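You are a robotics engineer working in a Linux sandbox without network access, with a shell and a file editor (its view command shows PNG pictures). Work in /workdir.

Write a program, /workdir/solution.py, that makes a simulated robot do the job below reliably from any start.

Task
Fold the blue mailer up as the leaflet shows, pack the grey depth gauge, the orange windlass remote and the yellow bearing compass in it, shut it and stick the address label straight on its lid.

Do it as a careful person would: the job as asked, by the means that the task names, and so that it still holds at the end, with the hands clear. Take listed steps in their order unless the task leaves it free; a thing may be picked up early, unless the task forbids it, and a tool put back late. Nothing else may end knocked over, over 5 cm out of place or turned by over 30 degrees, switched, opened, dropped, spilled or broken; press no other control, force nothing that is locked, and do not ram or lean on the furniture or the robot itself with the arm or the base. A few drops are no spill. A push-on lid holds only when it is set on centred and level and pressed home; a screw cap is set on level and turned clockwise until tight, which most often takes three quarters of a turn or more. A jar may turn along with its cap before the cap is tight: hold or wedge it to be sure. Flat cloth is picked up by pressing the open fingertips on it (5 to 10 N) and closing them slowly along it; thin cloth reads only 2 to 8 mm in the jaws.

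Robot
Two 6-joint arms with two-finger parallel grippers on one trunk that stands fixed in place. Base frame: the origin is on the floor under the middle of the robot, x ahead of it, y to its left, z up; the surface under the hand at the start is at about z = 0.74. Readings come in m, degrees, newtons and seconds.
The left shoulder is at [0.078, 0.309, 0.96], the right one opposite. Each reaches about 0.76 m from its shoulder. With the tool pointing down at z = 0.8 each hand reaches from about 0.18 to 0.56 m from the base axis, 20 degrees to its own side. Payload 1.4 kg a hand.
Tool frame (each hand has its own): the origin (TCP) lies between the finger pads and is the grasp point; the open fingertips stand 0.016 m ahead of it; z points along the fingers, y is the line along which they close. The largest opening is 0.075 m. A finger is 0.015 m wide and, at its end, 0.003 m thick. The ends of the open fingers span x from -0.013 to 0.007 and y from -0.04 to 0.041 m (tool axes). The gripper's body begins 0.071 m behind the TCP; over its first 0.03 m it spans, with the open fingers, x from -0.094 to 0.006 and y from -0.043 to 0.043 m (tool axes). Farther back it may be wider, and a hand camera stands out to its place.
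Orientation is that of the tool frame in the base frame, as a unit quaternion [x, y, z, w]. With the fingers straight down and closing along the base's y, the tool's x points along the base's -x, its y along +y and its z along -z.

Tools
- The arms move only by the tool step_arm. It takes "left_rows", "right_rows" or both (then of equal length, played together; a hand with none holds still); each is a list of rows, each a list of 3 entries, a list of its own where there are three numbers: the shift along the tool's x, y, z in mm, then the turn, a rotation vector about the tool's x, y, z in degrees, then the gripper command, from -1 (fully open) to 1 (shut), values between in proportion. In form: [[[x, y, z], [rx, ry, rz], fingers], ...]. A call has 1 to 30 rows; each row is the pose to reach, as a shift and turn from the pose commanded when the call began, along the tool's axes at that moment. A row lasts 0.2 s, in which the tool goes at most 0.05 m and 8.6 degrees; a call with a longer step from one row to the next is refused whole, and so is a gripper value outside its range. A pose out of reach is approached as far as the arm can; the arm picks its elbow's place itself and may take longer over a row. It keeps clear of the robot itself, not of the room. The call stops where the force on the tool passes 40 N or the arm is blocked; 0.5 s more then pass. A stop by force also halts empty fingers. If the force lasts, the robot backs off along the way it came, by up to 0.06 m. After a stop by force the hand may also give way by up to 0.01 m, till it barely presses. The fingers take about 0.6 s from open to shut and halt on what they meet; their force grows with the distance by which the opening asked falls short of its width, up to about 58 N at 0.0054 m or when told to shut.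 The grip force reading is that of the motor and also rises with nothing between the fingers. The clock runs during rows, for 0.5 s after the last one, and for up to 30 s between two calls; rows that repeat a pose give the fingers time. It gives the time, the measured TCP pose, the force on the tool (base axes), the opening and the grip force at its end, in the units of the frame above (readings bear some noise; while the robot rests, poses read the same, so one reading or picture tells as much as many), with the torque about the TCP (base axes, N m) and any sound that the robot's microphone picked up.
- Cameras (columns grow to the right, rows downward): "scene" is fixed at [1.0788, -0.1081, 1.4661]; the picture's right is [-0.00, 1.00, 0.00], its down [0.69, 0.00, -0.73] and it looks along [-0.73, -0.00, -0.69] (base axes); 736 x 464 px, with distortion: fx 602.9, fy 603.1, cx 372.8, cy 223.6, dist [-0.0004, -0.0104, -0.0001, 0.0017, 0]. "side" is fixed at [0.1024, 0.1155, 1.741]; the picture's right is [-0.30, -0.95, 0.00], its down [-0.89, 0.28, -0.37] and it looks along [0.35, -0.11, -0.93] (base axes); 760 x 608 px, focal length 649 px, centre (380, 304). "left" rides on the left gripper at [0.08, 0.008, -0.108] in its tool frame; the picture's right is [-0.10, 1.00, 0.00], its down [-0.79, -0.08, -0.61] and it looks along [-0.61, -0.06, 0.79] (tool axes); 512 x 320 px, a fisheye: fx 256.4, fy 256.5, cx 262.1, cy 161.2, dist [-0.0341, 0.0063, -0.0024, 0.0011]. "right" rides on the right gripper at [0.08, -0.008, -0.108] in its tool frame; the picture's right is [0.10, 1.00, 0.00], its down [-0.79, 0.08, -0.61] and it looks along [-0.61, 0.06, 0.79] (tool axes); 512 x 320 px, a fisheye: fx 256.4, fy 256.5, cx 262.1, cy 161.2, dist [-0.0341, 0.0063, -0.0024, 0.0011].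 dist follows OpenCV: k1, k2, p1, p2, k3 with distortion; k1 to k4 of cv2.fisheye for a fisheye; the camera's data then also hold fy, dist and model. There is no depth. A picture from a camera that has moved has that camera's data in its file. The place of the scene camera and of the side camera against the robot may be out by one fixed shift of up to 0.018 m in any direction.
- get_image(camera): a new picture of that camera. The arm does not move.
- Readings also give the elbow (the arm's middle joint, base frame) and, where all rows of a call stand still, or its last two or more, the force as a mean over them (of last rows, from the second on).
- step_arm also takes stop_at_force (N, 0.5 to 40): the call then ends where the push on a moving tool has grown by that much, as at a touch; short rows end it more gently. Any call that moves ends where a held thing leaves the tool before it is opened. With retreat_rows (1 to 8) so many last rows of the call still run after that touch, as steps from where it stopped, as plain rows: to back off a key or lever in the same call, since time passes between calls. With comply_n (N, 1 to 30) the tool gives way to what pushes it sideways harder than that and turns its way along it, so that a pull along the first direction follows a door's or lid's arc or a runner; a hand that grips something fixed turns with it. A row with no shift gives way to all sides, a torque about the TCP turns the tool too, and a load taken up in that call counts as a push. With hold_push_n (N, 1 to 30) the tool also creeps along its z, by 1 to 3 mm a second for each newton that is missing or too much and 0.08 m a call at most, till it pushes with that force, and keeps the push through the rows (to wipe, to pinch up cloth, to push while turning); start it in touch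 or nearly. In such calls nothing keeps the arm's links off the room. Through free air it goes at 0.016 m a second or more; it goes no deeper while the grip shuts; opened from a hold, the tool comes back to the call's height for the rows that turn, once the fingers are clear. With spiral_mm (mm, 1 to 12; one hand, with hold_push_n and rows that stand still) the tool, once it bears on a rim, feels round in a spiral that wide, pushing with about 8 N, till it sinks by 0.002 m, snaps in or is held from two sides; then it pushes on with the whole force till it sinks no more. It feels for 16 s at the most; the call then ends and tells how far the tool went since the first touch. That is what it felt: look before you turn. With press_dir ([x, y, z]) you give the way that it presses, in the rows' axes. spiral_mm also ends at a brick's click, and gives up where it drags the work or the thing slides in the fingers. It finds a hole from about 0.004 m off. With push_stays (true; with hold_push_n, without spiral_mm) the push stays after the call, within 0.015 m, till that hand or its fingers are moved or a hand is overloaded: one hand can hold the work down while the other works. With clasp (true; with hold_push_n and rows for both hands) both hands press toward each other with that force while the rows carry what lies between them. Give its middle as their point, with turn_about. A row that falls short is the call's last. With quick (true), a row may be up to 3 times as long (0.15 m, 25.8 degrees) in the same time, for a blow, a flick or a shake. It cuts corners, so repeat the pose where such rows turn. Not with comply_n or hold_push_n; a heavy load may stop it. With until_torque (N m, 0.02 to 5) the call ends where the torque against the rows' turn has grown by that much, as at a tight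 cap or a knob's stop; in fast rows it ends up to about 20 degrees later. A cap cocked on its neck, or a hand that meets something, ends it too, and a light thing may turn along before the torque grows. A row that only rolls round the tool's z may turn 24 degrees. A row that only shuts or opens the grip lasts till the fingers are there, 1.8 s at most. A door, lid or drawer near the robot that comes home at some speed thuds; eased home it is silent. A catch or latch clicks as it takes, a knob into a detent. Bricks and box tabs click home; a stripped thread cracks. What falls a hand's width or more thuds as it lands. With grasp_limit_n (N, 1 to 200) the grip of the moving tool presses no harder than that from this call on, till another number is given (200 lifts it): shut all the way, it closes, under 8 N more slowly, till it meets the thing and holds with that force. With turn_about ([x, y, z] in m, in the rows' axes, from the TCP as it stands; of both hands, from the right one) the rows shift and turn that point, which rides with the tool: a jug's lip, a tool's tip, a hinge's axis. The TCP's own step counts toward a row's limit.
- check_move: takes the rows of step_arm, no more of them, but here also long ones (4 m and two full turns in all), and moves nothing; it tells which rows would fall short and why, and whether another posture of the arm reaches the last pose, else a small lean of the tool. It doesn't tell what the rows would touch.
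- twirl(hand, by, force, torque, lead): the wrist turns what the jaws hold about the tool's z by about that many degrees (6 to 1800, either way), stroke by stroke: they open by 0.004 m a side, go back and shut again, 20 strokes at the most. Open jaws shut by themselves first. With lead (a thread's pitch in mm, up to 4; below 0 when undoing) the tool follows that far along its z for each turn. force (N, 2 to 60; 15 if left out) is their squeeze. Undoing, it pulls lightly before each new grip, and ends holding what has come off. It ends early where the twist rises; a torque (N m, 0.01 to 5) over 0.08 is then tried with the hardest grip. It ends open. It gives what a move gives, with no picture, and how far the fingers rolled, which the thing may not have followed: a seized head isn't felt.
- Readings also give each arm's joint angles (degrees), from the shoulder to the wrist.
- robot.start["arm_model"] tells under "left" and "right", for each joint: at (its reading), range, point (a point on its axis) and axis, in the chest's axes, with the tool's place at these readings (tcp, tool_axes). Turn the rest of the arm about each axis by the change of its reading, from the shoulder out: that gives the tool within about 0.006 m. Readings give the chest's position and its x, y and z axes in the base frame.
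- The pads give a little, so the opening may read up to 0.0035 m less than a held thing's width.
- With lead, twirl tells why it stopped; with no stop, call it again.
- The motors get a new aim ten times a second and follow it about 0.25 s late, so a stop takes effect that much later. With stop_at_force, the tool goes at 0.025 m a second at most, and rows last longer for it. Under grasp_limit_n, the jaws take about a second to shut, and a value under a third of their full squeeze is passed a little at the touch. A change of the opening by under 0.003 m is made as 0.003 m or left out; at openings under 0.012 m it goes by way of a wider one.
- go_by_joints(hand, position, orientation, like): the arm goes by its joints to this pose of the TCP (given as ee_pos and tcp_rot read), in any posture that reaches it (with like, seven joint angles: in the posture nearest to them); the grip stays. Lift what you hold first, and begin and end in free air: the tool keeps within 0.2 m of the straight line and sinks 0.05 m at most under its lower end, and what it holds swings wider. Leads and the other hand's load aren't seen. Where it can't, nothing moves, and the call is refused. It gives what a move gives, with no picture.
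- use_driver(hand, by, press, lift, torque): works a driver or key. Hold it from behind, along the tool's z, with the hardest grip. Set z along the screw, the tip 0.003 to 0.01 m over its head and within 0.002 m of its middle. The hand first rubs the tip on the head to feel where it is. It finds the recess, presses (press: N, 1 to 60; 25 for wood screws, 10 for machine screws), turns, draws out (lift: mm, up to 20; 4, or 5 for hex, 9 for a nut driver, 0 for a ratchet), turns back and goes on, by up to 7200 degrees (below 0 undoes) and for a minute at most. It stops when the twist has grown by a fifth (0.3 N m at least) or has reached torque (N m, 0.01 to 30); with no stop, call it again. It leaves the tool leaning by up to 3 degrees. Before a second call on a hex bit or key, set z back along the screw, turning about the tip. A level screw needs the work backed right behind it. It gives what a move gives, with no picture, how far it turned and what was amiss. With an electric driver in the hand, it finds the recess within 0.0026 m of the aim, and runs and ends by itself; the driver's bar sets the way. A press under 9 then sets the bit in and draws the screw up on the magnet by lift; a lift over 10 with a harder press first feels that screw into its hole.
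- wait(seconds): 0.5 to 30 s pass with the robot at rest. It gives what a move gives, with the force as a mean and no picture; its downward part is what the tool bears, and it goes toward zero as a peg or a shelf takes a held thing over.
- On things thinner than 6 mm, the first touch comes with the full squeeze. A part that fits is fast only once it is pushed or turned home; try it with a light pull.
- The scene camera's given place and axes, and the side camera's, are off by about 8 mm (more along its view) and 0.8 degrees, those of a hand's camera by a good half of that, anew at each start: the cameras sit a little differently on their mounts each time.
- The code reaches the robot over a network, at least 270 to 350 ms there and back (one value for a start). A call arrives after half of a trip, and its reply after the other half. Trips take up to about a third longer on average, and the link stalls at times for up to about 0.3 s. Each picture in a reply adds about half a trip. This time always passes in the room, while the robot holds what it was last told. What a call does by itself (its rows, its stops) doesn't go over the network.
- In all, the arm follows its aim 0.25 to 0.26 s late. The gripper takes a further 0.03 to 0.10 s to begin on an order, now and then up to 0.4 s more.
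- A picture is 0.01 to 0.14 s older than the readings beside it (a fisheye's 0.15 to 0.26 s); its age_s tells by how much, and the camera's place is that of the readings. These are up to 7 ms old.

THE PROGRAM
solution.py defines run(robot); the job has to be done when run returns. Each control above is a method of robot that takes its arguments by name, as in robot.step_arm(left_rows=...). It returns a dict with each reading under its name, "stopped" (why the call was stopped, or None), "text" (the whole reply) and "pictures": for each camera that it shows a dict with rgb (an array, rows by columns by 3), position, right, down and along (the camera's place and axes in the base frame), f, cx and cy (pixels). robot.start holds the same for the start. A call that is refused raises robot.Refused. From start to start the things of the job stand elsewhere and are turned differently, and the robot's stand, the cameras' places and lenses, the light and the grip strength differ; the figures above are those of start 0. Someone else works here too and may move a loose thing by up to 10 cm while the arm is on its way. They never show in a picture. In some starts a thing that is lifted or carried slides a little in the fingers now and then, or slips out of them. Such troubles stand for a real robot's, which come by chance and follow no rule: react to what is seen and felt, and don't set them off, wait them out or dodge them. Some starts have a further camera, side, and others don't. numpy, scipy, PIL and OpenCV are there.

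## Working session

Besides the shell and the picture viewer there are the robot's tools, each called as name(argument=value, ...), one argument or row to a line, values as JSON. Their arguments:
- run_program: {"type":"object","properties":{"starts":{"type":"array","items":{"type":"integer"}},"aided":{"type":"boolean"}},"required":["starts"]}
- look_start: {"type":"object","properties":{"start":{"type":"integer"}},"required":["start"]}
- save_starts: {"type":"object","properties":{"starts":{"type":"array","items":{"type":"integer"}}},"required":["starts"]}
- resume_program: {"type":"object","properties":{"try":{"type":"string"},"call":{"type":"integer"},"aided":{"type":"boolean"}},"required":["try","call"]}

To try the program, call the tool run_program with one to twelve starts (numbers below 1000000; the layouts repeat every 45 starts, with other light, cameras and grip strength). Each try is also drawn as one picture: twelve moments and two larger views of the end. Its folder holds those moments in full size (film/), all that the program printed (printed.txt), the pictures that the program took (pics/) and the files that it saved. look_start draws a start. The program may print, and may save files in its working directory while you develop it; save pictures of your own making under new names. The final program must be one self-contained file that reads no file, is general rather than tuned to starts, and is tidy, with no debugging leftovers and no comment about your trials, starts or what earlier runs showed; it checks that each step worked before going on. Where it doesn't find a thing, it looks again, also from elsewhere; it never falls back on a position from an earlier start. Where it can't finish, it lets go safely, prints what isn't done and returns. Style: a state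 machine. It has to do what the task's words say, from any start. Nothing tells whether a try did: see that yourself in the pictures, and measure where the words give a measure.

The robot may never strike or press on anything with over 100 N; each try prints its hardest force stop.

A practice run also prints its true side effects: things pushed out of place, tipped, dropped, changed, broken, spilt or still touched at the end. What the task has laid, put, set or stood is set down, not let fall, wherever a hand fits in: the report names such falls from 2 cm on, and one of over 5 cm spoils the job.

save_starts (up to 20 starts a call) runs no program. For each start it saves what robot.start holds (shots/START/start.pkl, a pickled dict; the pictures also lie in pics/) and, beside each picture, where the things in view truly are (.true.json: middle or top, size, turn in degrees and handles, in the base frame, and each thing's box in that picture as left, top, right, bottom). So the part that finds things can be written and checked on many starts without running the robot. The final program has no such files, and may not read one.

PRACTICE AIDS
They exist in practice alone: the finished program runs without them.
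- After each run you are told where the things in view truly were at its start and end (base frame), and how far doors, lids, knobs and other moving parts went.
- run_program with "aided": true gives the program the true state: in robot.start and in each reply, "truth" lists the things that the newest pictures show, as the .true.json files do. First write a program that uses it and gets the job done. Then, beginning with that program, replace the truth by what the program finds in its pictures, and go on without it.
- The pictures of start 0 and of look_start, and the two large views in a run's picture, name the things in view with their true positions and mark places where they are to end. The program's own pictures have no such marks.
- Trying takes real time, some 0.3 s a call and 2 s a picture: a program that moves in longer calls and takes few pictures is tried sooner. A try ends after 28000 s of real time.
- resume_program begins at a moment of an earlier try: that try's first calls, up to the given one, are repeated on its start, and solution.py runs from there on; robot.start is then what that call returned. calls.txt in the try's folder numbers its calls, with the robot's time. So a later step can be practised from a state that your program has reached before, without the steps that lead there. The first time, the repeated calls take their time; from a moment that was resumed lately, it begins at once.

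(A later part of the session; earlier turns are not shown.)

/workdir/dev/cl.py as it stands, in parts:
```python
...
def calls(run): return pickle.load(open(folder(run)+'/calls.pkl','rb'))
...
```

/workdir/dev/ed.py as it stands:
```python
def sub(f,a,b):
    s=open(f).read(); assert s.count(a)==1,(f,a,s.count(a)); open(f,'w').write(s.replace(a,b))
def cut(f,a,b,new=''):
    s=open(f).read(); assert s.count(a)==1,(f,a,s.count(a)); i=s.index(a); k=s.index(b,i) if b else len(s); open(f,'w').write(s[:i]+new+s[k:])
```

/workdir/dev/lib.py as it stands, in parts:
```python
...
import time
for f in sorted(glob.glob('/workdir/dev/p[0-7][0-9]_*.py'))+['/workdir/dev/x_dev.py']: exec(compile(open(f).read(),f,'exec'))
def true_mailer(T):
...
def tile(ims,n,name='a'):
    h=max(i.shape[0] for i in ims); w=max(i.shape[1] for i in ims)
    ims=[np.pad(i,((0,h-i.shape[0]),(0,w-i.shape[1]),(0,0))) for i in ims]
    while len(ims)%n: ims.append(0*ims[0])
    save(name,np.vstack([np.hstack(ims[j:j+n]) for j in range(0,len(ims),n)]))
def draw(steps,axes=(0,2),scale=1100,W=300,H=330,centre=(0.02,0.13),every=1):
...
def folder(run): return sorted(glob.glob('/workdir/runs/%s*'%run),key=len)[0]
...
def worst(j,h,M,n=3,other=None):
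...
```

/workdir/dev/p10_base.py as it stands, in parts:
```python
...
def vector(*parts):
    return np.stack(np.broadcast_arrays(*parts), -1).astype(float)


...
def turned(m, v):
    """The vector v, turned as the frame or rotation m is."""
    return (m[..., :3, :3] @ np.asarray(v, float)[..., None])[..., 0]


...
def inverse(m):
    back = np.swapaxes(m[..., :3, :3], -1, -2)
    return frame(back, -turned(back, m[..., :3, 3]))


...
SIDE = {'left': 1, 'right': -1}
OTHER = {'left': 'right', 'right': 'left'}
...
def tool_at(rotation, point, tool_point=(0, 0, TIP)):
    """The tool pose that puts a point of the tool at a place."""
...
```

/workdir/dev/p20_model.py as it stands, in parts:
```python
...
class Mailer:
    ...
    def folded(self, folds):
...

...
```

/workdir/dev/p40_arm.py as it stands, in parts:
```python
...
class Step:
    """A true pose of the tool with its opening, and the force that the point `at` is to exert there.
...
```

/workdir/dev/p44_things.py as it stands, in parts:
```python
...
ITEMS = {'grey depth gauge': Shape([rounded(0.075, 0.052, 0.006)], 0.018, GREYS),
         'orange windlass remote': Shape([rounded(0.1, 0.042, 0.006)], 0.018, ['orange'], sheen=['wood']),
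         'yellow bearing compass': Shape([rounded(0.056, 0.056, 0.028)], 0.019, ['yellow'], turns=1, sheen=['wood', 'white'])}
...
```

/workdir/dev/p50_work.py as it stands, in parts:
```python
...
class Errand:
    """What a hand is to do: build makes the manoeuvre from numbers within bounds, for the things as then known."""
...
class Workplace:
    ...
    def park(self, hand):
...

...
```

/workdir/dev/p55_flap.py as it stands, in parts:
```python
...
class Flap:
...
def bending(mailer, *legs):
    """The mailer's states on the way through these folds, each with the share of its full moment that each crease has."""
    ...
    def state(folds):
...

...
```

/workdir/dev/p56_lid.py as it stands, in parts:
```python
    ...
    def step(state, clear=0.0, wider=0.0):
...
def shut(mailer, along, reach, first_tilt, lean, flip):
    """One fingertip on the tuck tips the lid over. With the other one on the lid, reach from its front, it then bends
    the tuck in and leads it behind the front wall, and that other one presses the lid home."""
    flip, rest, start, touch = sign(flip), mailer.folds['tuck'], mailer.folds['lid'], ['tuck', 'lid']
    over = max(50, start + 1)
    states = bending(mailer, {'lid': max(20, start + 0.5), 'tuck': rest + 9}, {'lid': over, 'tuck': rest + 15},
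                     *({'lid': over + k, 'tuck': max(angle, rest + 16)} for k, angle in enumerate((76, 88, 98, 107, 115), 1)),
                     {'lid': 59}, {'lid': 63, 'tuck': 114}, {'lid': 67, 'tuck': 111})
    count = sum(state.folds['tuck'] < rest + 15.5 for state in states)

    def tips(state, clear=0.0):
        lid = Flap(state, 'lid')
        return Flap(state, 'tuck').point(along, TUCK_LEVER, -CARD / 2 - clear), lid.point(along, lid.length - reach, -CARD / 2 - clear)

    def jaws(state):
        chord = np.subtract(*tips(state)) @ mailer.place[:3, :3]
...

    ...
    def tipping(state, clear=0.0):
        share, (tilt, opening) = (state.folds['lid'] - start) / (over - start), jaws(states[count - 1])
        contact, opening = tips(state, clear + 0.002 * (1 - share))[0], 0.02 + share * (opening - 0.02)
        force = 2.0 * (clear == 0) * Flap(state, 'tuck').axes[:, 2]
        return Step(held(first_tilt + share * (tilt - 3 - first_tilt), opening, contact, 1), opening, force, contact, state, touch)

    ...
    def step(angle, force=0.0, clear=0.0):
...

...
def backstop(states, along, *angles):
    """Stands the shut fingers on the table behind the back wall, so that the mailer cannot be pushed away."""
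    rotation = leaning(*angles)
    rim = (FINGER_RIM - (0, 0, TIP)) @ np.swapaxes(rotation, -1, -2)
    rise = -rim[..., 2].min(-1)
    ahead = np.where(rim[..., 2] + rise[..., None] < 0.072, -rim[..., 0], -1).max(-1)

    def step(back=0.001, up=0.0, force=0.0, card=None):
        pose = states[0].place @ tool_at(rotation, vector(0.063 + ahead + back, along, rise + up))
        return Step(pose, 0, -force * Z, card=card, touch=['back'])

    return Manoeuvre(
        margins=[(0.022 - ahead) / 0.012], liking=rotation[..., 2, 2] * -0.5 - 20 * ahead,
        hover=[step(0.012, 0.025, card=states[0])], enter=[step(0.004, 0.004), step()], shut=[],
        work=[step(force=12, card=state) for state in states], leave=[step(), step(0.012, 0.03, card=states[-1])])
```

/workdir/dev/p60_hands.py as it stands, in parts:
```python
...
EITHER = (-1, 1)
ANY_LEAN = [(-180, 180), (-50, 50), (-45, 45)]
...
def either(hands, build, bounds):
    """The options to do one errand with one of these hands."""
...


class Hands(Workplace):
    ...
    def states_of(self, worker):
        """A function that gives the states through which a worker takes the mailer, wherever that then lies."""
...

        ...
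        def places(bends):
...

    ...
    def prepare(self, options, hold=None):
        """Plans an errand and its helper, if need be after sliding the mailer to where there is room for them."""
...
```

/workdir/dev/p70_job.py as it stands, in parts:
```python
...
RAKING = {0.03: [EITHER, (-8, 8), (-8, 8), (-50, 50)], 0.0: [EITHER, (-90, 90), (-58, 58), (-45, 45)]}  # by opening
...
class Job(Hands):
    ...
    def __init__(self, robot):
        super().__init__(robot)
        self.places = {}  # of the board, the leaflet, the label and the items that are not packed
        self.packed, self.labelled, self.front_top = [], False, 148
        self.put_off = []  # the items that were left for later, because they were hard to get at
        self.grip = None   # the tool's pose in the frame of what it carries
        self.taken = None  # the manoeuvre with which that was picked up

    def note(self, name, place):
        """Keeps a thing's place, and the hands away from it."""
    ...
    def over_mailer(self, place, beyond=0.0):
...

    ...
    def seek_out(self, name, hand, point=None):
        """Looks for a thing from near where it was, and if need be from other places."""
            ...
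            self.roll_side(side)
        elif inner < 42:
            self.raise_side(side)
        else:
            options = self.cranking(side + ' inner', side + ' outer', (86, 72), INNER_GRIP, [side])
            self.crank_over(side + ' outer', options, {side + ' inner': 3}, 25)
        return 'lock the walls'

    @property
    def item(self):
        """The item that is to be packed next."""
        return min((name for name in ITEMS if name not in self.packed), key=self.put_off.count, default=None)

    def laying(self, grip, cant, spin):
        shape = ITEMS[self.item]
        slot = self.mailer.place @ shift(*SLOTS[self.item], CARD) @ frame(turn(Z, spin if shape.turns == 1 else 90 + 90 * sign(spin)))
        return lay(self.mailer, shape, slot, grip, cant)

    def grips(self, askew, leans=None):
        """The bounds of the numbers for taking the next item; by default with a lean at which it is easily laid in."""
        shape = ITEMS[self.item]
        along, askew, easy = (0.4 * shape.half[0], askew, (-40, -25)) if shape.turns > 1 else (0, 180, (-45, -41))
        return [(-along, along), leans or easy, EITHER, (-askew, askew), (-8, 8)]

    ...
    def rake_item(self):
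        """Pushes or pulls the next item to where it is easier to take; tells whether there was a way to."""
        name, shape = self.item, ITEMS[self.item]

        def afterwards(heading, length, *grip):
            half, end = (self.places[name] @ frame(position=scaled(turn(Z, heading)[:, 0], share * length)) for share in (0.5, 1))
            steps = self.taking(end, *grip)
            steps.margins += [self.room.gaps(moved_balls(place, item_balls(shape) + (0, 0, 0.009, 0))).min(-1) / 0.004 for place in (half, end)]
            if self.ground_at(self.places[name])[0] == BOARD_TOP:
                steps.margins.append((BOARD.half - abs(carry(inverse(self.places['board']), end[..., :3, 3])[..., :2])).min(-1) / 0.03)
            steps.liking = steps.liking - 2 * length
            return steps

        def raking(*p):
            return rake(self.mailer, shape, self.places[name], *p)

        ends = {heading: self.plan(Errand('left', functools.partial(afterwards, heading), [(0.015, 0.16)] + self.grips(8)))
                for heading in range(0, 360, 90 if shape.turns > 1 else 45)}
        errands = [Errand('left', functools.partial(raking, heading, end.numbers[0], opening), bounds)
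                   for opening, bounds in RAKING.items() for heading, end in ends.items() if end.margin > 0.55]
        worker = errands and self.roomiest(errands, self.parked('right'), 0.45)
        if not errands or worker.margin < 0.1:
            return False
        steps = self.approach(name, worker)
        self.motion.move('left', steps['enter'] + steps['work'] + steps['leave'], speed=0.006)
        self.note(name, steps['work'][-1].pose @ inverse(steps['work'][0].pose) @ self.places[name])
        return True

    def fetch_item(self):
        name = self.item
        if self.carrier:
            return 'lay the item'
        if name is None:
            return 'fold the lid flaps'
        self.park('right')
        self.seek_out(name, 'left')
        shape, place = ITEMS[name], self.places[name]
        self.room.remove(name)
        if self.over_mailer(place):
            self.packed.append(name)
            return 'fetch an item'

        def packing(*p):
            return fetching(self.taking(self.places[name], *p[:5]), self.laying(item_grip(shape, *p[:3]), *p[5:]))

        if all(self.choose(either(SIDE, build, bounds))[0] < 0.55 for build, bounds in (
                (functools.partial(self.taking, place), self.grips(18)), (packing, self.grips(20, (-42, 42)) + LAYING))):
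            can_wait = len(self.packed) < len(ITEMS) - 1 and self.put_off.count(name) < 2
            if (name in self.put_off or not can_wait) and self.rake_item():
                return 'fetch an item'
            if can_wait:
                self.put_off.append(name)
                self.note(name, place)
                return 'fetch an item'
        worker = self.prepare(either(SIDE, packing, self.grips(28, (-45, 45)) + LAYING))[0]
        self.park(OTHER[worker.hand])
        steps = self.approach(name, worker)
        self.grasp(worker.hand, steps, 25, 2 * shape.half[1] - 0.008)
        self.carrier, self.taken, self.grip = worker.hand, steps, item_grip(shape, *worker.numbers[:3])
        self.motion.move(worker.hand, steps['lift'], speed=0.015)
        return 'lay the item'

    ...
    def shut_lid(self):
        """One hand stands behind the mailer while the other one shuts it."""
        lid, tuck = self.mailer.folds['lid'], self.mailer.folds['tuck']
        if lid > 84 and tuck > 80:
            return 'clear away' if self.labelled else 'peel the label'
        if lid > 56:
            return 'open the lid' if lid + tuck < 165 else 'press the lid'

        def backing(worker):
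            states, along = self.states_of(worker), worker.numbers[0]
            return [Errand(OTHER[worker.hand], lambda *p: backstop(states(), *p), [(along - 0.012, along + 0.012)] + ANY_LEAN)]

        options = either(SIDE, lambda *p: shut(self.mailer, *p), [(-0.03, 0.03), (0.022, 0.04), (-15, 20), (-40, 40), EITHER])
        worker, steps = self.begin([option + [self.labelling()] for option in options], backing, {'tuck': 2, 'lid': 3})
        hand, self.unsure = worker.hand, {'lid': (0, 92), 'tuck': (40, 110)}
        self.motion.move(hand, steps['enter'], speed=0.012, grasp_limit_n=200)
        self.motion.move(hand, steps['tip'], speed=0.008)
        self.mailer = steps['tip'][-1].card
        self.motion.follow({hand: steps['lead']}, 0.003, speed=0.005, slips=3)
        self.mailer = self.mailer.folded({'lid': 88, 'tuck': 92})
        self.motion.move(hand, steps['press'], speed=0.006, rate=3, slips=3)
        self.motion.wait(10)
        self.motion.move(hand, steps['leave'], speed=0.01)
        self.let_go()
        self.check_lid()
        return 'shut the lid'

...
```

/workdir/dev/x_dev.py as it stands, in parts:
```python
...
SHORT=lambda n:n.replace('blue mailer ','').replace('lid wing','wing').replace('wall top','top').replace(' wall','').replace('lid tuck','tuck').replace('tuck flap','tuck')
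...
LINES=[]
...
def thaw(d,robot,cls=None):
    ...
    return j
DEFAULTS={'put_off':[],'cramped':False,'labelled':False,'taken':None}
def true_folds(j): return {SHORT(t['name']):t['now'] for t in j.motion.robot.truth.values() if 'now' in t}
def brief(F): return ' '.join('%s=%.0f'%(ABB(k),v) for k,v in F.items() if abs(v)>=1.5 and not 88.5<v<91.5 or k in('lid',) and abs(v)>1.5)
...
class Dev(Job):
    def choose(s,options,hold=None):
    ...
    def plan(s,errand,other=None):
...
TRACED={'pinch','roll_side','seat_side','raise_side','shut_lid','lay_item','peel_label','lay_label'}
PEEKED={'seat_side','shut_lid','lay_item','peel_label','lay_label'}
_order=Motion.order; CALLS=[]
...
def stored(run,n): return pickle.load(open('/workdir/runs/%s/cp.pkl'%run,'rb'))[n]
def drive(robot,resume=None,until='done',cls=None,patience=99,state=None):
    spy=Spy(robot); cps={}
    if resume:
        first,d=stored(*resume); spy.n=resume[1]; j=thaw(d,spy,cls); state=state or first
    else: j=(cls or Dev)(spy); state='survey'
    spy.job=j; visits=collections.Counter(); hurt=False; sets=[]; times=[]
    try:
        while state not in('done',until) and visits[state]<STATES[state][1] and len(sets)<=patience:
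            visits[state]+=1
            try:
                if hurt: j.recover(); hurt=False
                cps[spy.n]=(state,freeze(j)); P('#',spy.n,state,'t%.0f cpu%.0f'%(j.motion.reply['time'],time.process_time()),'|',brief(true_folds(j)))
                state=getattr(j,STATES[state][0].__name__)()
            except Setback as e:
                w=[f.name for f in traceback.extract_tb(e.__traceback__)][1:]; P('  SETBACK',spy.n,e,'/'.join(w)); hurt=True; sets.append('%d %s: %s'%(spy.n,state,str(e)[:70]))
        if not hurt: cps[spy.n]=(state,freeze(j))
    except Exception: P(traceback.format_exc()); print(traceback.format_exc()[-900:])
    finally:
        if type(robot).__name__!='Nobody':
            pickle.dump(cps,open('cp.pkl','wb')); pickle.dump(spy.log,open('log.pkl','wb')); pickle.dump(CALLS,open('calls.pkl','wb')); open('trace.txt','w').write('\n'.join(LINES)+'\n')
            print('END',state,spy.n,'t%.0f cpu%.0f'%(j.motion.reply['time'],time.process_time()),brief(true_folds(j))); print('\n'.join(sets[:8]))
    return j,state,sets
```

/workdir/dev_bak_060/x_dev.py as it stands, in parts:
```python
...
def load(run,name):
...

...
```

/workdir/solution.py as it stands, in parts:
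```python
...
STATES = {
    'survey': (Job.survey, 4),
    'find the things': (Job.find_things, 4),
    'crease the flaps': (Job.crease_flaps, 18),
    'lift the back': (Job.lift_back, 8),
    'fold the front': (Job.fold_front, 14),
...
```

```bash
cd /workdir/dev; export OMP_NUM_THREADS=1 OPENBLAS_NUM_THREADS=1; python3 - <<'EOF'
from ed import *
f='p70_job.py'
cut(f,"    @property\n    def item(self):","    def laying(self","")
sub(f,"""        self.put_off = []  # the items that were left for later, because they were hard to get at
""","""        self.item = None   # the item that is being packed
        self.put_off = []  # the items that were left for later, because they were hard to get at
""")
cut(f,"        ends = {heading: self.plan(","        worker = errands and",'''        ends = [(self.plan(Errand('left', functools.partial(afterwards, heading), [(0.015, 0.16)] + self.grips(12))), heading)
                for heading in range(0, 360, 90 if shape.turns > 1 else 45)]
        errands = [Errand('left', functools.partial(raking, heading, end.numbers[0], opening), bounds)
                   for end, heading in sorted(ends, key=lambda pair: -pair[0].margin) if end.margin > 0.35
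                   for opening, bounds in RAKING.items()]
''')
cut(f,"    def fetch_item(self):","        self.park('right')\n        self.seek_out(name, 'left')",'''    def fetch_item(self):
        """Takes the next item. One that is hard to get at waits for the others, and is then raked to a better place."""
        if self.carrier:
            return 'lay the item'
        waiting = [name for name in ITEMS if name not in self.packed]
        if not waiting:
            return 'fold the lid flaps'
        for name in waiting:
            self.note(name, self.places[name])
        name = self.item = min(waiting, key=lambda name: (not self.over_mailer(self.places[name]), self.put_off.count(name)))
''')
cut(f,"            can_wait = len(","        worker = self.prepare(either(SIDE, packing",'''            turns = self.put_off.count(name) + 2 * (len(waiting) == 1)
            if turns and self.rake_item():
                return 'fetch an item'
            self.put_off.append(name)
            if turns < 2:
                return 'fetch an item'
''')
sub(f,"            self.packed.append(name)\n","            self.packed.append(name)\n            self.item = None\n")
sub(f,'"""The bounds of the numbers for taking the next item;','"""The bounds of the numbers for taking the item;')
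sub(f,'"""Pushes or pulls the next item to','"""Pushes or pulls the item to')
sub('x_dev.py',"DEFAULTS={'put_off':[],","DEFAULTS={'put_off':[],'item':None,")
EOF
S="36 33 17 4"; time python3 dry.py "[$(echo $S | tr ' ' ,)]" "fold the lid flaps" x | tr '\n' ';' | sed 's/fold the lid flaps//g'; echo; for i in $S; do echo -n "$i: "; grep -E "rake|choose|SETB" dry/$i.txt | awk '{printf "%s%s%s ", ($1=="rake"?"RAKE":""), $2, ($3=="r"?"r":"")}'; echo; done; grep -h rake dry/36.txt dry/33.txt | cut -c1-170; grep -n "self.item" p70_job.py | cut -c1-120
```

```text
36  calls 54 slides 0 cpu 27 [];33  calls 54 slides 0 cpu 27 [];17  calls 52 slides 0 cpu 24 [];4  calls 53 slides 0 cpu 23 [];
36: -4.0 -2.7 -0.2 -0.1 0.9 0.8 -3.9 -2.8r -0.2 -0.0 RAKE1.2 0.9 0.9 -3.1 -2.3 RAKE0.0 RAKE0.9 0.9 0.9 
33: -2.4 -1.6 -0.1 -0.0 0.9 0.9 -2.3 -1.7 -0.1 -0.1 RAKE1.1 0.9 0.9 -2.3 -1.6 RAKE0.8 0.9 0.8 
17: -2.6 -1.6 0.0 -0.0 0.9 0.8 -2.4 -1.7 0.0 -0.0 RAKE1.1 0.9 0.9 -2.3 -1.7 RAKE0.9 0.9 0.8 
4: -2.2 -1.9 0.4 0.5 0.9 0.8 -2.2 -2.1 0.5 0.5 RAKE1.1 0.9 0.9 -2.2 -1.8 RAKE0.9 0.9 0.9 
  rake 1.2 [270.0, 0.075, 0.03] [-0.912, -1.796, 5.769, -31.141] [1.6 2.  2.  1.2 2.  2. ]
  rake 0.0 [270.0, 0.157, 0.03] [-0.699, -6.641, 3.866, -50.0] [0.  2.  2.  0.5 1.5 2. ]
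  rake 0.9 [270.0, 0.157, 0.0] [0.467, -87.007, 48.96, -9.459] [1.5 2.  2.  0.9 2.  1.7]
  rake 1.1 [270.0, 0.067, 0.03] [-0.339, 2.522, 7.569, -27.688] [1.6 2.  2.  1.1 2.  2. ]
  rake 0.8 [270.0, 0.153, 0.03] [-0.986, -6.012, 8.0, -48.813] [0.8 2.  2.  0.9 1.8 2. ]
17:        self.item = None   # the item that is being packed
237:        shape = ITEMS[self.item]
238:        slot = self.mailer.place @ shift(*SLOTS[self.item], CARD) @ frame(turn(Z, spin if shape.turns == 1 else 90 +
243:        shape = ITEMS[self.item]
248:        return take(self.mailer, ITEMS[self.item], place, item_grip(ITEMS[self.item], *p[:3]), *p[3:])
252:        name, shape = self.item, ITEMS[self.item]
288:        name = self.item = min(waiting, key=lambda name: (not self.over_mailer(self.places[name]), self.put_off.coun
295:            self.item = None
318:        name, hand = self.item, self.carrier
real	0m52.302s
user	1m41.122s
sys	0m0.414s
```

```bash
cd /workdir/dev; export OMP_NUM_THREADS=1 OPENBLAS_NUM_THREADS=1; cat t67.py; python3 t67.py 070_start4 070_start0 070_start1 070_start7 070_start8 2>&1 | cut -c1-190 | head -90
```

```text
from lib import *
for run in sys.argv[1:]:
  out=[]
  for c in pickle.load(open(folder(run)+'/calls.pkl','rb')):
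    if c['tool']=='step_arm' and 'shut_lid' in c['stack'] and c.get('truth') and not {'let_go','check_lid'}&set(c['stack']):
        h=[h for h in SIDE if c['rows'][h]][0]; M=[t for t in c['truth'] if t['name']=='blue mailer']; B=inverse(c['place'])
        o=c['arms']['right']; p=carry(B@o['pose'],(0,0,TIP))
        out.append('%s%s:%.0f,%.0f'%(h[0],'%.0f/%.0f'%(1000*M[0]['centre'][0],M[0]['yaw']+90) if M else '',1000*p[0],1000*p[2]))
  print(run,' '.join(out[:13]))
070_start4 r366/-1:72,4 r366/-1:72,-1 l366/-1:71,-0 l366/-1:71,-0 l366/-1:71,-0 l374/-1:74,-1 l377/-1:78,-1 l378/-1:78,-1 l378/-1:78,-1 l378/-1:79,-1 l379/-1:79,-1 l379/-1:80,-1 l379/-1:80,-
070_start0 r368/-3:74,8 r368/-3:74,-1 l368/-3:75,-1 l368/-3:75,-0 l368/-3:75,-1 l368/-3:75,-0 l374/-3:75,-1 l374/-3:75,-1 l374/-3:75,-1 l374/-3:75,-0 l374/-3:75,-1 l374/-3:75,-1 l374/-3:75,-
070_start1 r368/-1:72,5 r368/-1:72,-1 l368/-1:72,-1 l368/-1:72,-1 l368/-1:72,-1 l372/-1:72,-1 l372/-1:72,-1 l372/-1:72,-1 l372/-1:72,-1 l372/-1:72,-1 l372/-1:72,-1 l372/-1:72,-1 l372/-1:72,-
070_start7 r381/4:72,3 r381/4:71,-2 l381/4:72,-2 l381/4:72,-2 l381/4:72,-2 l381/4:72,-2 l385/4:72,-2 l385/4:72,-2 l385/4:72,-2 l385/4:72,-2 l385/4:72,-2 l385/4:72,-2 l385/4:72,-2
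070_start8 r365/-1:72,3 r365/-1:72,-1 l365/-1:70,-0 l365/-1:70,-0 l365/-1:70,-0 l366/-1:70,-0 l366/-1:70,-0 l366/-1:70,-0 l366/-1:70,-0 l366/-1:70,-0 l366/-1:70,-0 l366/-1:70,-0 l366/-1:70,-
```

```bash
cd /workdir/runs; awk '/shut the lid/{f=1} f' 070_start4/trace.txt | cut -c1-200 | head -40; cd ../dev; cat > t71.py <<'EOF'
from lib import *
for run in sys.argv[1:]:
  out=[]
  for c in pickle.load(open(folder(run)+'/calls.pkl','rb')):
    if c['tool']=='step_arm' and 'shut_lid' in c['stack'] and c.get('truth') and not {'let_go','check_lid'}&set(c['stack']):
        F={SHORT(t['name']):t['now'] for t in c['truth'] if 'now' in t}; B=inverse(c['place'])
        h=[h for h in SIDE if c['rows'][h]][0]; o=c['arms']['right']
        out.append('%s%.0f/%.0f'%(h[0],F.get('lid',-1),F.get('tuck',-1)))
        if len(out)==3: z=turned(B@o['pose'],Z); f=turned(B,o['force']); out.append('[z %s F %s]'%(z.round(2),f.round()))
  print(run,' '.join(out[:26]))
EOF
python3 t71.py 070_start4 070_start0 070_start1 070_start7 070_start8 070_start9 070_start10
```

```text
# 987 shut the lid t2078 cpu283 | Rinner=99 Rtop=80 Lwing=87 Linner=97 Ltop=83 tuck=46
  choose 0.8 l [0.0, 0.035, 15.582, -12.15, -0.723]  help 0.8 [-0.01, -1.56, -50.0, 14.97] 4s
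   995 look rs q0.87 (0.372 0.004 -0)  | Lwing 91/87
   1006 look ls q0.67 (0.373 0.002 -1)  | Lwing 91/87
   1042 held lid=87.1 tuck=41.3 l op 70.1 lag 14.2 F [-2.  2. 13.] r op 0.0 lag 9.9 F [ 0. -1. 12.]
   1051 look lr q0.43 (0.375 0.005 -3)  | Lwing 91/88 lid 88/56 tuck 92/51
   1051 look lr q0.69 (0.373 0.005 -2)  | Lwing 91/88
# 1051 shut the lid t2177 cpu290 | Rinner=99 Rtop=80 Lwing=88 Linner=97 Ltop=83 lid=56 tuck=51
# 1051 open the lid t2177 cpu290 | Rinner=99 Rtop=80 Lwing=88 Linner=97 Ltop=83 lid=56 tuck=51
  choose -0.1 r [-0.072, 0.034, -93.852, -1.0] [-0.1  2.   2.   1.9  2.   0.4  1.6  1.9] 1s
  station 0.8 (0.403 -0.117 -1) l 1s
  choose -0.6 l [0.021, 0.035, -9.566, -0.273] [ 1.7  2.   2.   1.9  2.  -0.6] 8s
  slide False (0.403 -0.117 -1) -> (0.373 0.005 -2)
  SETBACK 1051 there is no room for the hands open_lid/begin/prepare
   1057 look rs q0.78 (0.372 0.007 -2)  | Lwing 91/88
   1059 look ls q0.85 (0.374 0.006 -2)  | Lwing 91/88 lid 59/56
# 1059 open the lid t2201 cpu300 | Rinner=99 Rtop=80 Lwing=88 Linner=97 Ltop=83 lid=56 tuck=51
  choose -0.1 r [-0.074, 0.03, -93.592, -0.88] [-0.1  2.   2.   1.9  2.   0.   1.1  2.1] 1s
  station 0.9 (0.404 -0.136 -5) l 1s
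  choose -0.6 r [0.026, 0.037, 3.029, -0.809] [ 1.9  2.   2.   1.9  2.  -0.6] 7s
  slide False (0.404 -0.136 -5) -> (0.374 0.006 -2)
  SETBACK 1059 there is no room for the hands open_lid/begin/prepare
   1065 look rs q0.83 (0.374 0.008 -3)  | Lwing 91/88 lid 60/56
   1067 look ls q0.89 (0.374 0.006 -2)  | Lwing 91/88 lid 60/56
# 1067 open the lid t2222 cpu310 | Rinner=99 Rtop=80 Lwing=88 Linner=97 Ltop=83 lid=56 tuck=51
  choose -0.1 r [-0.079, 0.025, -93.158, -0.539] [-0.1  2.   2.   1.9  2.   0.7  0.1  2.4] 1s
  station 0.6 (0.420 -0.070 -3) l 1s
  station 0.2 (0.425 -0.055 -21) r 1s
  choose -0.3 l [-0.039, 0.031, 18.89, 0.908] [ 0.   1.7  2.   1.9  2.  -0.3] 8s
  slide False (0.420 -0.070 -3) -> (0.374 0.006 -2)
  choose -0.3 r [-0.039, 0.03, 19.883, 0.644] [ 0.7  2.   2.   1.9  2.  -0.3] 9s
  slide False (0.425 -0.055 -21) -> (0.374 0.006 -2)
  SETBACK 1067 there is no room for the hands open_lid/begin/prepare
070_start4 r-1/-1 r-1/-1 l-1/46 [z [-0.24  0.73 -0.64] F [-1. -2. 12.]] l44/66 l51/71 l54/75 l55/82 l56/91 l58/96 l61/99 l61/100 l61/101 l61/101 l61/103 l61/103 l61/104 l87/46 l65/49
070_start0 r1/-1 r1/-1 l1/49 [z [-0.33  0.78 -0.53] F [ 1. -0. 11.]] l40/73 l48/79 l48/80 l52/85 l52/96 l52/97 l52/96 l55/99 l55/109 l60/109 l63/109 l65/111 l91/89 l91/88
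070_start1 r1/-1 r1/-1 l1/43 [z [-0.22  0.7  -0.69] F [ 1. -0. 11.]] l44/64 l51/70 l54/77 l54/91 l56/101 l57/110 l60/111 l62/112 l62/116 l62/116 l63/114 l91/88 l91/88
070_start7 r-1/-1 r-1/-1 l-1/47 [z [-0.28  0.75 -0.59] F [ 2.  1. 10.]] l43/70 l50/72 l50/72 l51/84 l52/98 l53/107 l53/108 l53/108 l56/113 l60/114 l62/115 l63/117 l63/117 l63/117 l91/89 l91/89
070_start8 r1/-1 r1/-1 l1/44 [z [-0.27  0.7  -0.66] F [ 2. -0. 11.]] l45/63 l52/68 l53/68 l52/68 l53/84 l53/100 l53/101 l53/101 l57/104 l57/104 l57/104 l57/114 l57/117 l58/117 l58/117 l58/117 l58/117 l59/116 l62/116 l63/115 l64/115 l91/88
070_start9 r1/-1 r1/-1 l1/43 [z [-0.2   0.72 -0.66] F [-0. -2. 11.]] l43/68 l50/74 l53/81 l53/95 l54/95 l56/102 l58/109 l57/110 l58/116 l60/117 l60/117 l61/116 l62/116 l62/116 l62/116 l91/88 l91/88
070_start10 r1/-1 r1/-1 l1/44 [z [-0.19  0.73 -0.66] F [ 0. -1. 12.]] l43/63 l52/70 l54/81 l54/81 l54/82 l54/102 l54/102 l54/102 l57/106 l59/111 l59/113 l58/115 l57/121 l57/121 l56/120 l57/120 l57/119 l58/119 l61/118 l63/116 l64/116 l91/89
```

```bash
cd /workdir/dev; export OMP_NUM_THREADS=1 OPENBLAS_NUM_THREADS=1; python3 - <<'EOF'
from ed import *
f='p56_lid.py'
sub(f,"""    def step(back=0.001, up=0.0, force=0.0, card=None):
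        pose = states[0].place @ tool_at(rotation, vector(0.063 + ahead + back, along, rise + up))
        return Step(pose, 0, -force * Z, card=card, touch=['back'])
""","""    def step(back=0.0, up=0.0, snug=0.0, down=0.0, card=None):
        pose = states[0].place @ tool_at(rotation, vector(0.063 + ahead + back, along, rise + up))
        return Step(pose, 0, -down * Z - snug * states[0].place[:3, 0], card=card, touch=['back'])
""")
sub(f,"""        hover=[step(0.012, 0.025, card=states[0])], enter=[step(0.004, 0.004), step()], shut=[],
        work=[step(force=12, card=state) for state in states],""","""        hover=[step(0.012, 0.025, card=states[0])], enter=[step(0.004, 0.004), step(0, 0.003, 1), step(0, 0.003, 1)], shut=[],
        work=[step(0, 0, 1.2, 15, state) for state in states],""")
sub(f,'"""Stands the shut fingers on the table behind the back wall, so','"""Stands the shut fingers on the table, snug against the back wall, so')
sub(f,"""    over = max(50, start + 1)
    states = bending(mailer, {'lid': max(20, start + 0.5), 'tuck': rest + 9}, {'lid': over, 'tuck': rest + 15},
                     *({'lid': over + k, 'tuck': max(angle, rest + 16)} for k, angle in enumerate((76, 88, 98, 107, 115), 1)),
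""","""    over = np.clip(start + 1, 50, 56)
    states = bending(mailer, {'lid': np.clip(start + 0.5, 20, 56), 'tuck': rest + 9}, {'lid': over, 'tuck': rest + 15},
                     *({'lid': min(over + k, 56), 'tuck': max(angle, rest + 16)} for k, angle in enumerate((76, 88, 98, 107, 115), 1)),
""")
sub(f,"""        share, (tilt, opening) = (state.folds['lid'] - start) / (over - start), jaws(states[count - 1])
""","""        share = np.interp(state.folds['lid'], (start, over), (0, 1)) if start < 40 else (state.folds['tuck'] - rest) / 15
        tilt, opening = jaws(states[count - 1])
""")
sub('p70_job.py',"        if lid > 56:\n","        if lid > 62:\n")
EOF
cat > t72.py <<'EOF'
from lib import *
class Nobody: n=0; truth={}; fresh={}
st,d=stored('070_start4',1051); j=thaw(d,Nobody()); print(brief(j.mailer.folds))
for lid in (56,60):
    j.mailer=j.mailer.folded({'lid':lid})
    def backing(worker):
        states, along = j.states_of(worker), worker.numbers[0]
        return [Errand(OTHER[worker.hand], lambda *p: backstop(states(), *p), [(along - 0.012, along + 0.012)] + ANY_LEAN)]
    options = either(SIDE, lambda *p: shut(j.mailer, *p), [(-0.03, 0.03), (0.022, 0.04), (-15, 20), (-40, 40), EITHER])
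    m,w,h=j.choose(options,backing); print(LINES[-1]); worst(j,w.hand,w())
tile(draw(w().steps,centre=(0,0.13)),6)
EOF
python3 t72.py
```

```text
fr=88 lid=58 tuck=50 Ltop=82 Linner=98 Rtop=82 Rinner=98
  choose 1.0 l [0.004, 0.035, 1.063, -14.801, -0.208]  help 1.0 [-0.01, 27.53, -46.7, -7.53] 7s
    1.87 enter 0 [3.6, 9.7, 2.0, 1.9, 11.8, 2.0] [-50.0, 22.0, 8.0, 48.0, -9.0, 41.0]
    1.87 hover 0 [3.3, 9.6, 2.0, 1.9, 11.8, 2.0] [-51.0, 21.0, 6.0, 51.0, -9.0, 41.0]
    1.87 lead 0 [4.7, 9.5, 2.0, 1.9, 11.8, 2.0] [-49.0, 24.0, 11.0, 39.0, -5.0, 43.0]
  choose 1.1 l [0.004, 0.035, 2.011, -15.769, -0.45]  help 1.1 [-0.0, 46.53, -48.25, -22.3] 7s
    1.87 enter 0 [4.1, 9.1, 2.0, 1.9, 11.8, 2.0] [-51.0, 21.0, 12.0, 43.0, -9.0, 41.0]
    1.87 hover 0 [3.8, 9.0, 2.0, 1.9, 11.8, 2.0] [-52.0, 19.0, 11.0, 46.0, -9.0, 40.0]
    1.87 lead 0 [4.8, 9.5, 2.0, 1.9, 11.8, 2.0] [-49.0, 23.0, 12.0, 38.0, -6.0, 44.0]
```

View /workdir/v/a.png

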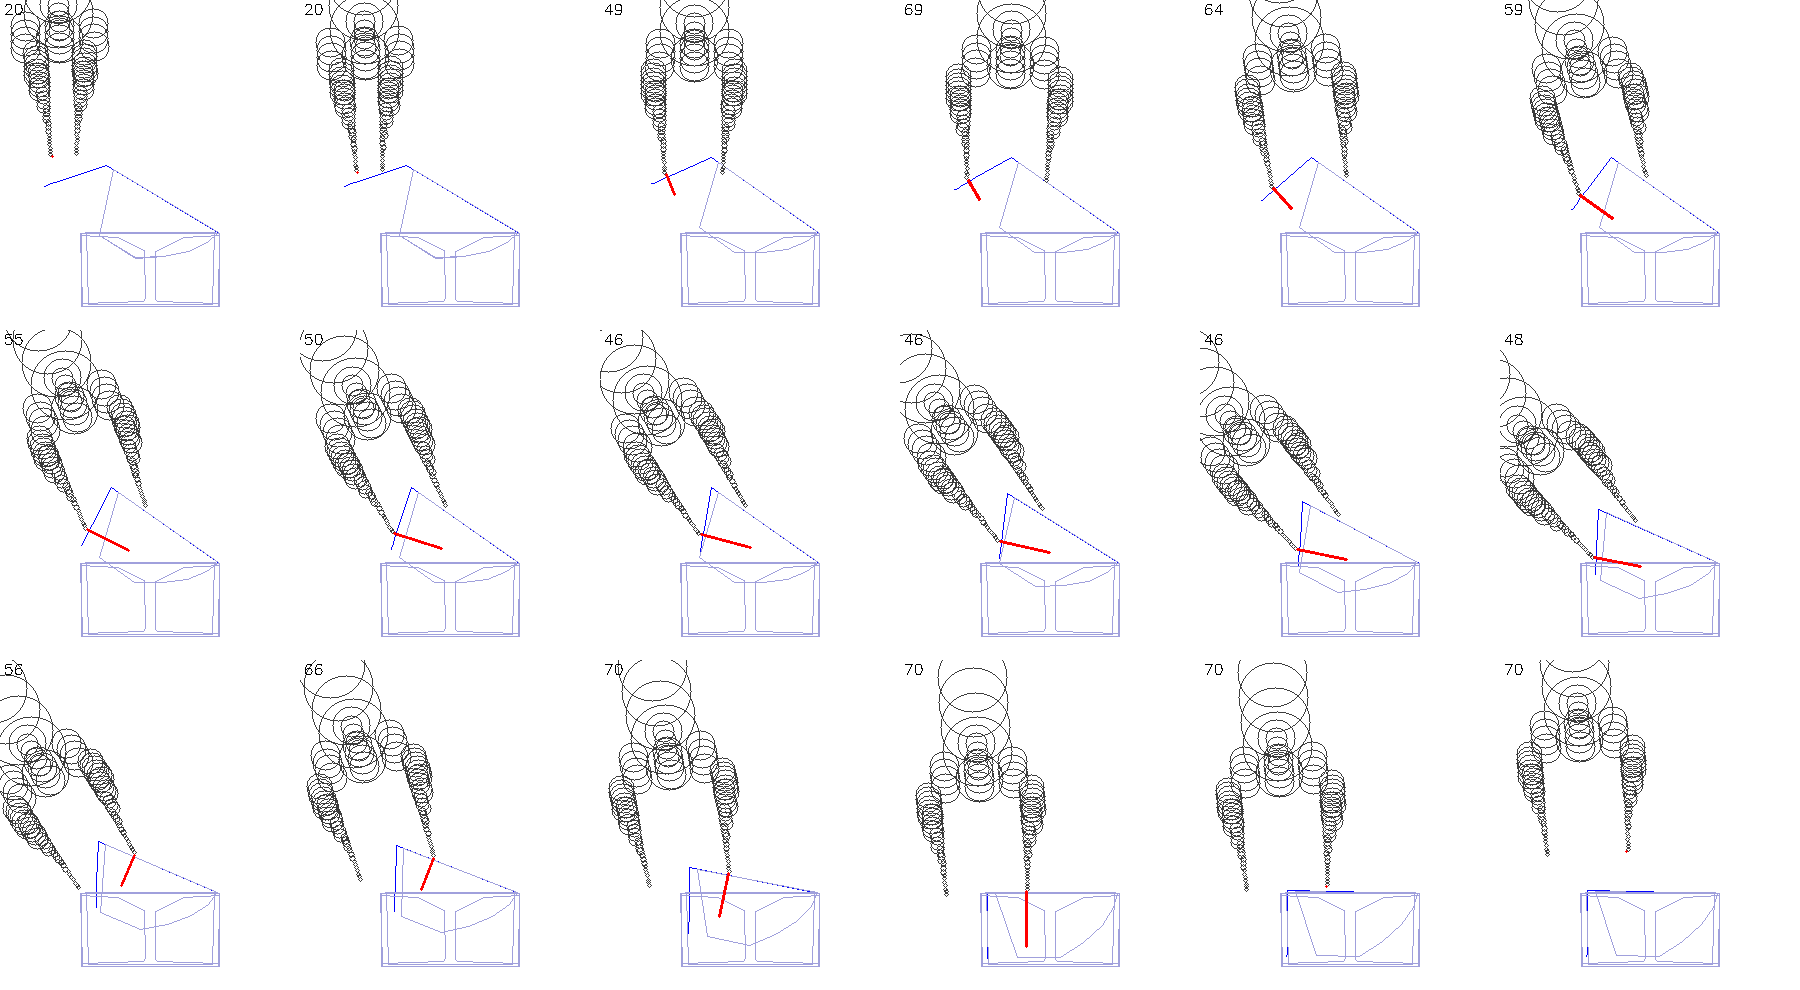

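```bash
cd /workdir/dev; export OMP_NUM_THREADS=1 OPENBLAS_NUM_THREADS=1; python3 - <<'EOF'
from ed import *
f='p56_lid.py'
sub(f,"""        share = np.interp(state.folds['lid'], (start, over), (0, 1)) if start < 40 else (state.folds['tuck'] - rest) / 15
        tilt, opening = jaws(states[count - 1])
""","""        share = (state.folds['lid'] - start) / (over - start) if start < 40 else 1
        tilt, opening = jaws(states[count - 1] if start < 40 else state)
""")
sub('x_dev.py',"PEEKED={'seat_side','shut_lid','lay_item','peel_label','lay_label'}","PEEKED={'seat_side','shut_lid'}")
sub('x_dev.py',"visits[state]<STATES[state][1] and","visits[state]<min(STATES[state][1],{'lock the walls':12}.get(state,99)) and")
EOF
python3 t72.py; cat e40.py; (time python3 dry.py "[6,13]") 2>&1 | tail -6; grep -E "station|SETB|slide" dry/6.txt dry/13.txt | cut -c1-100
```

```text
fr=88 lid=58 tuck=50 Ltop=82 Linner=98 Rtop=82 Rinner=98
  choose 0.9 l [0.003, 0.035, 0.539, -14.992, -0.821]  help 0.9 [-0.01, 17.95, -46.89, -0.57] 7s
    1.87 enter 0 [2.3, 9.6, 2.0, 1.9, 11.8, 2.0] [-44.0, 35.0, -9.0, 61.0, -18.0, 47.0]
    1.87 hover 0 [2.0, 9.5, 2.0, 1.9, 11.8, 2.0] [-44.0, 34.0, -10.0, 64.0, -18.0, 46.0]
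    1.87 lead 0 [4.7, 9.5, 2.0, 1.9, 11.8, 2.0] [-49.0, 24.0, 11.0, 39.0, -5.0, 43.0]
  choose 1.1 l [0.002, 0.035, -0.153, -15.517, -0.099]  help 1.1 [-0.01, 40.06, -49.19, -18.0] 7s
    1.87 enter 0 [3.0, 9.3, 2.0, 1.9, 11.8, 2.0] [-45.0, 32.0, -2.0, 54.0, -16.0, 45.0]
    1.87 hover 0 [2.8, 9.0, 2.0, 1.9, 11.8, 2.0] [-46.0, 30.0, -3.0, 57.0, -16.0, 45.0]
    1.87 lead 0 [4.7, 9.5, 2.0, 1.9, 11.8, 2.0] [-49.0, 24.0, 11.0, 38.0, -5.0, 43.0]
def run(robot): drive(robot,patience=6)
6 done calls 489 slides 10 cpu 315 []
13 done calls 446 slides 3 cpu 207 []

real	5m17.389s
user	8m42.213s
sys	0m0.385s
dry/6.txt:  station 1.0 (0.315 -0.006 -3) l 1s
dry/6.txt:  slide True (0.315 -0.006 -3) -> (0.315 -0.006 -3)
dry/6.txt:  station 0.4 (0.288 -0.013 -0) r 1s
dry/6.txt:  station 0.1 (0.323 0.032 -3) l 1s
dry/6.txt:  station 0.8 (0.305 0.010 -5) r 1s
dry/6.txt:  slide True (0.305 0.010 -5) -> (0.305 0.010 -5)
dry/6.txt:  station 0.9 (0.366 -0.004 -12) r 1s
dry/6.txt:  slide True (0.366 -0.004 -12) -> (0.366 -0.004 -12)
dry/6.txt:  station 1.0 (0.299 -0.056 7) r 2s
dry/6.txt:  slide True (0.299 -0.056 7) -> (0.299 -0.056 7)
dry/6.txt:  station 0.9 (0.362 -0.005 -14) l 2s
dry/6.txt:  slide True (0.362 -0.005 -14) -> (0.362 -0.005 -14)
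dry/6.txt:  station 0.1 (0.363 -0.038 -38) r 8s
dry/6.txt:  station -0.6 (0.336 -0.035 -18) l 9s
dry/6.txt:  station -0.3 (0.373 -0.091 -45) r 8s
dry/6.txt:  station -0.2 (0.401 0.008 -17) l 8s
dry/6.txt:  station -0.3 (0.346 0.006 -54) r 8s
dry/6.txt:  station -0.9 (0.360 -0.010 -8) l 8s
dry/6.txt:  slide True (0.363 -0.038 -38) -> (0.363 -0.038 -38)
dry/6.txt:  station 1.1 (0.354 -0.076 -11) r 2s
dry/6.txt:  slide True (0.354 -0.076 -11) -> (0.354 -0.076 -11)
dry/6.txt:  station 0.9 (0.374 0.093 -1) r 5s
dry/6.txt:  slide True (0.374 0.093 -1) -> (0.374 0.093 -1)
dry/6.txt:  station 0.9 (0.370 -0.002 0) l 1s
dry/6.txt:  slide True (0.370 -0.002 0) -> (0.370 -0.002 0)
dry/6.txt:  station 0.7 (0.382 0.050 -12) l 3s
dry/6.txt:  station 0.9 (0.381 -0.019 13) r 4s
dry/6.txt:  slide True (0.381 -0.019 13) -> (0.381 -0.019 13)
dry/13.txt:  station 0.9 (0.367 -0.182 -41) l 2s
dry/13.txt:  slide True (0.367 -0.182 -41) -> (0.367 -0.182 -41)
dry/13.txt:  station 0.5 (0.375 -0.204 -5) r 8s
dry/13.txt:  station 0.6 (0.378 -0.133 24) l 8s
dry/13.txt:  slide True (0.378 -0.133 24) -> (0.378 -0.133 24)
dry/13.txt:  station 1.4 (0.370 -0.113 -0) l 5s
dry/13.txt:  slide True (0.370 -0.113 -0) -> (0.370 -0.113 -0)
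```

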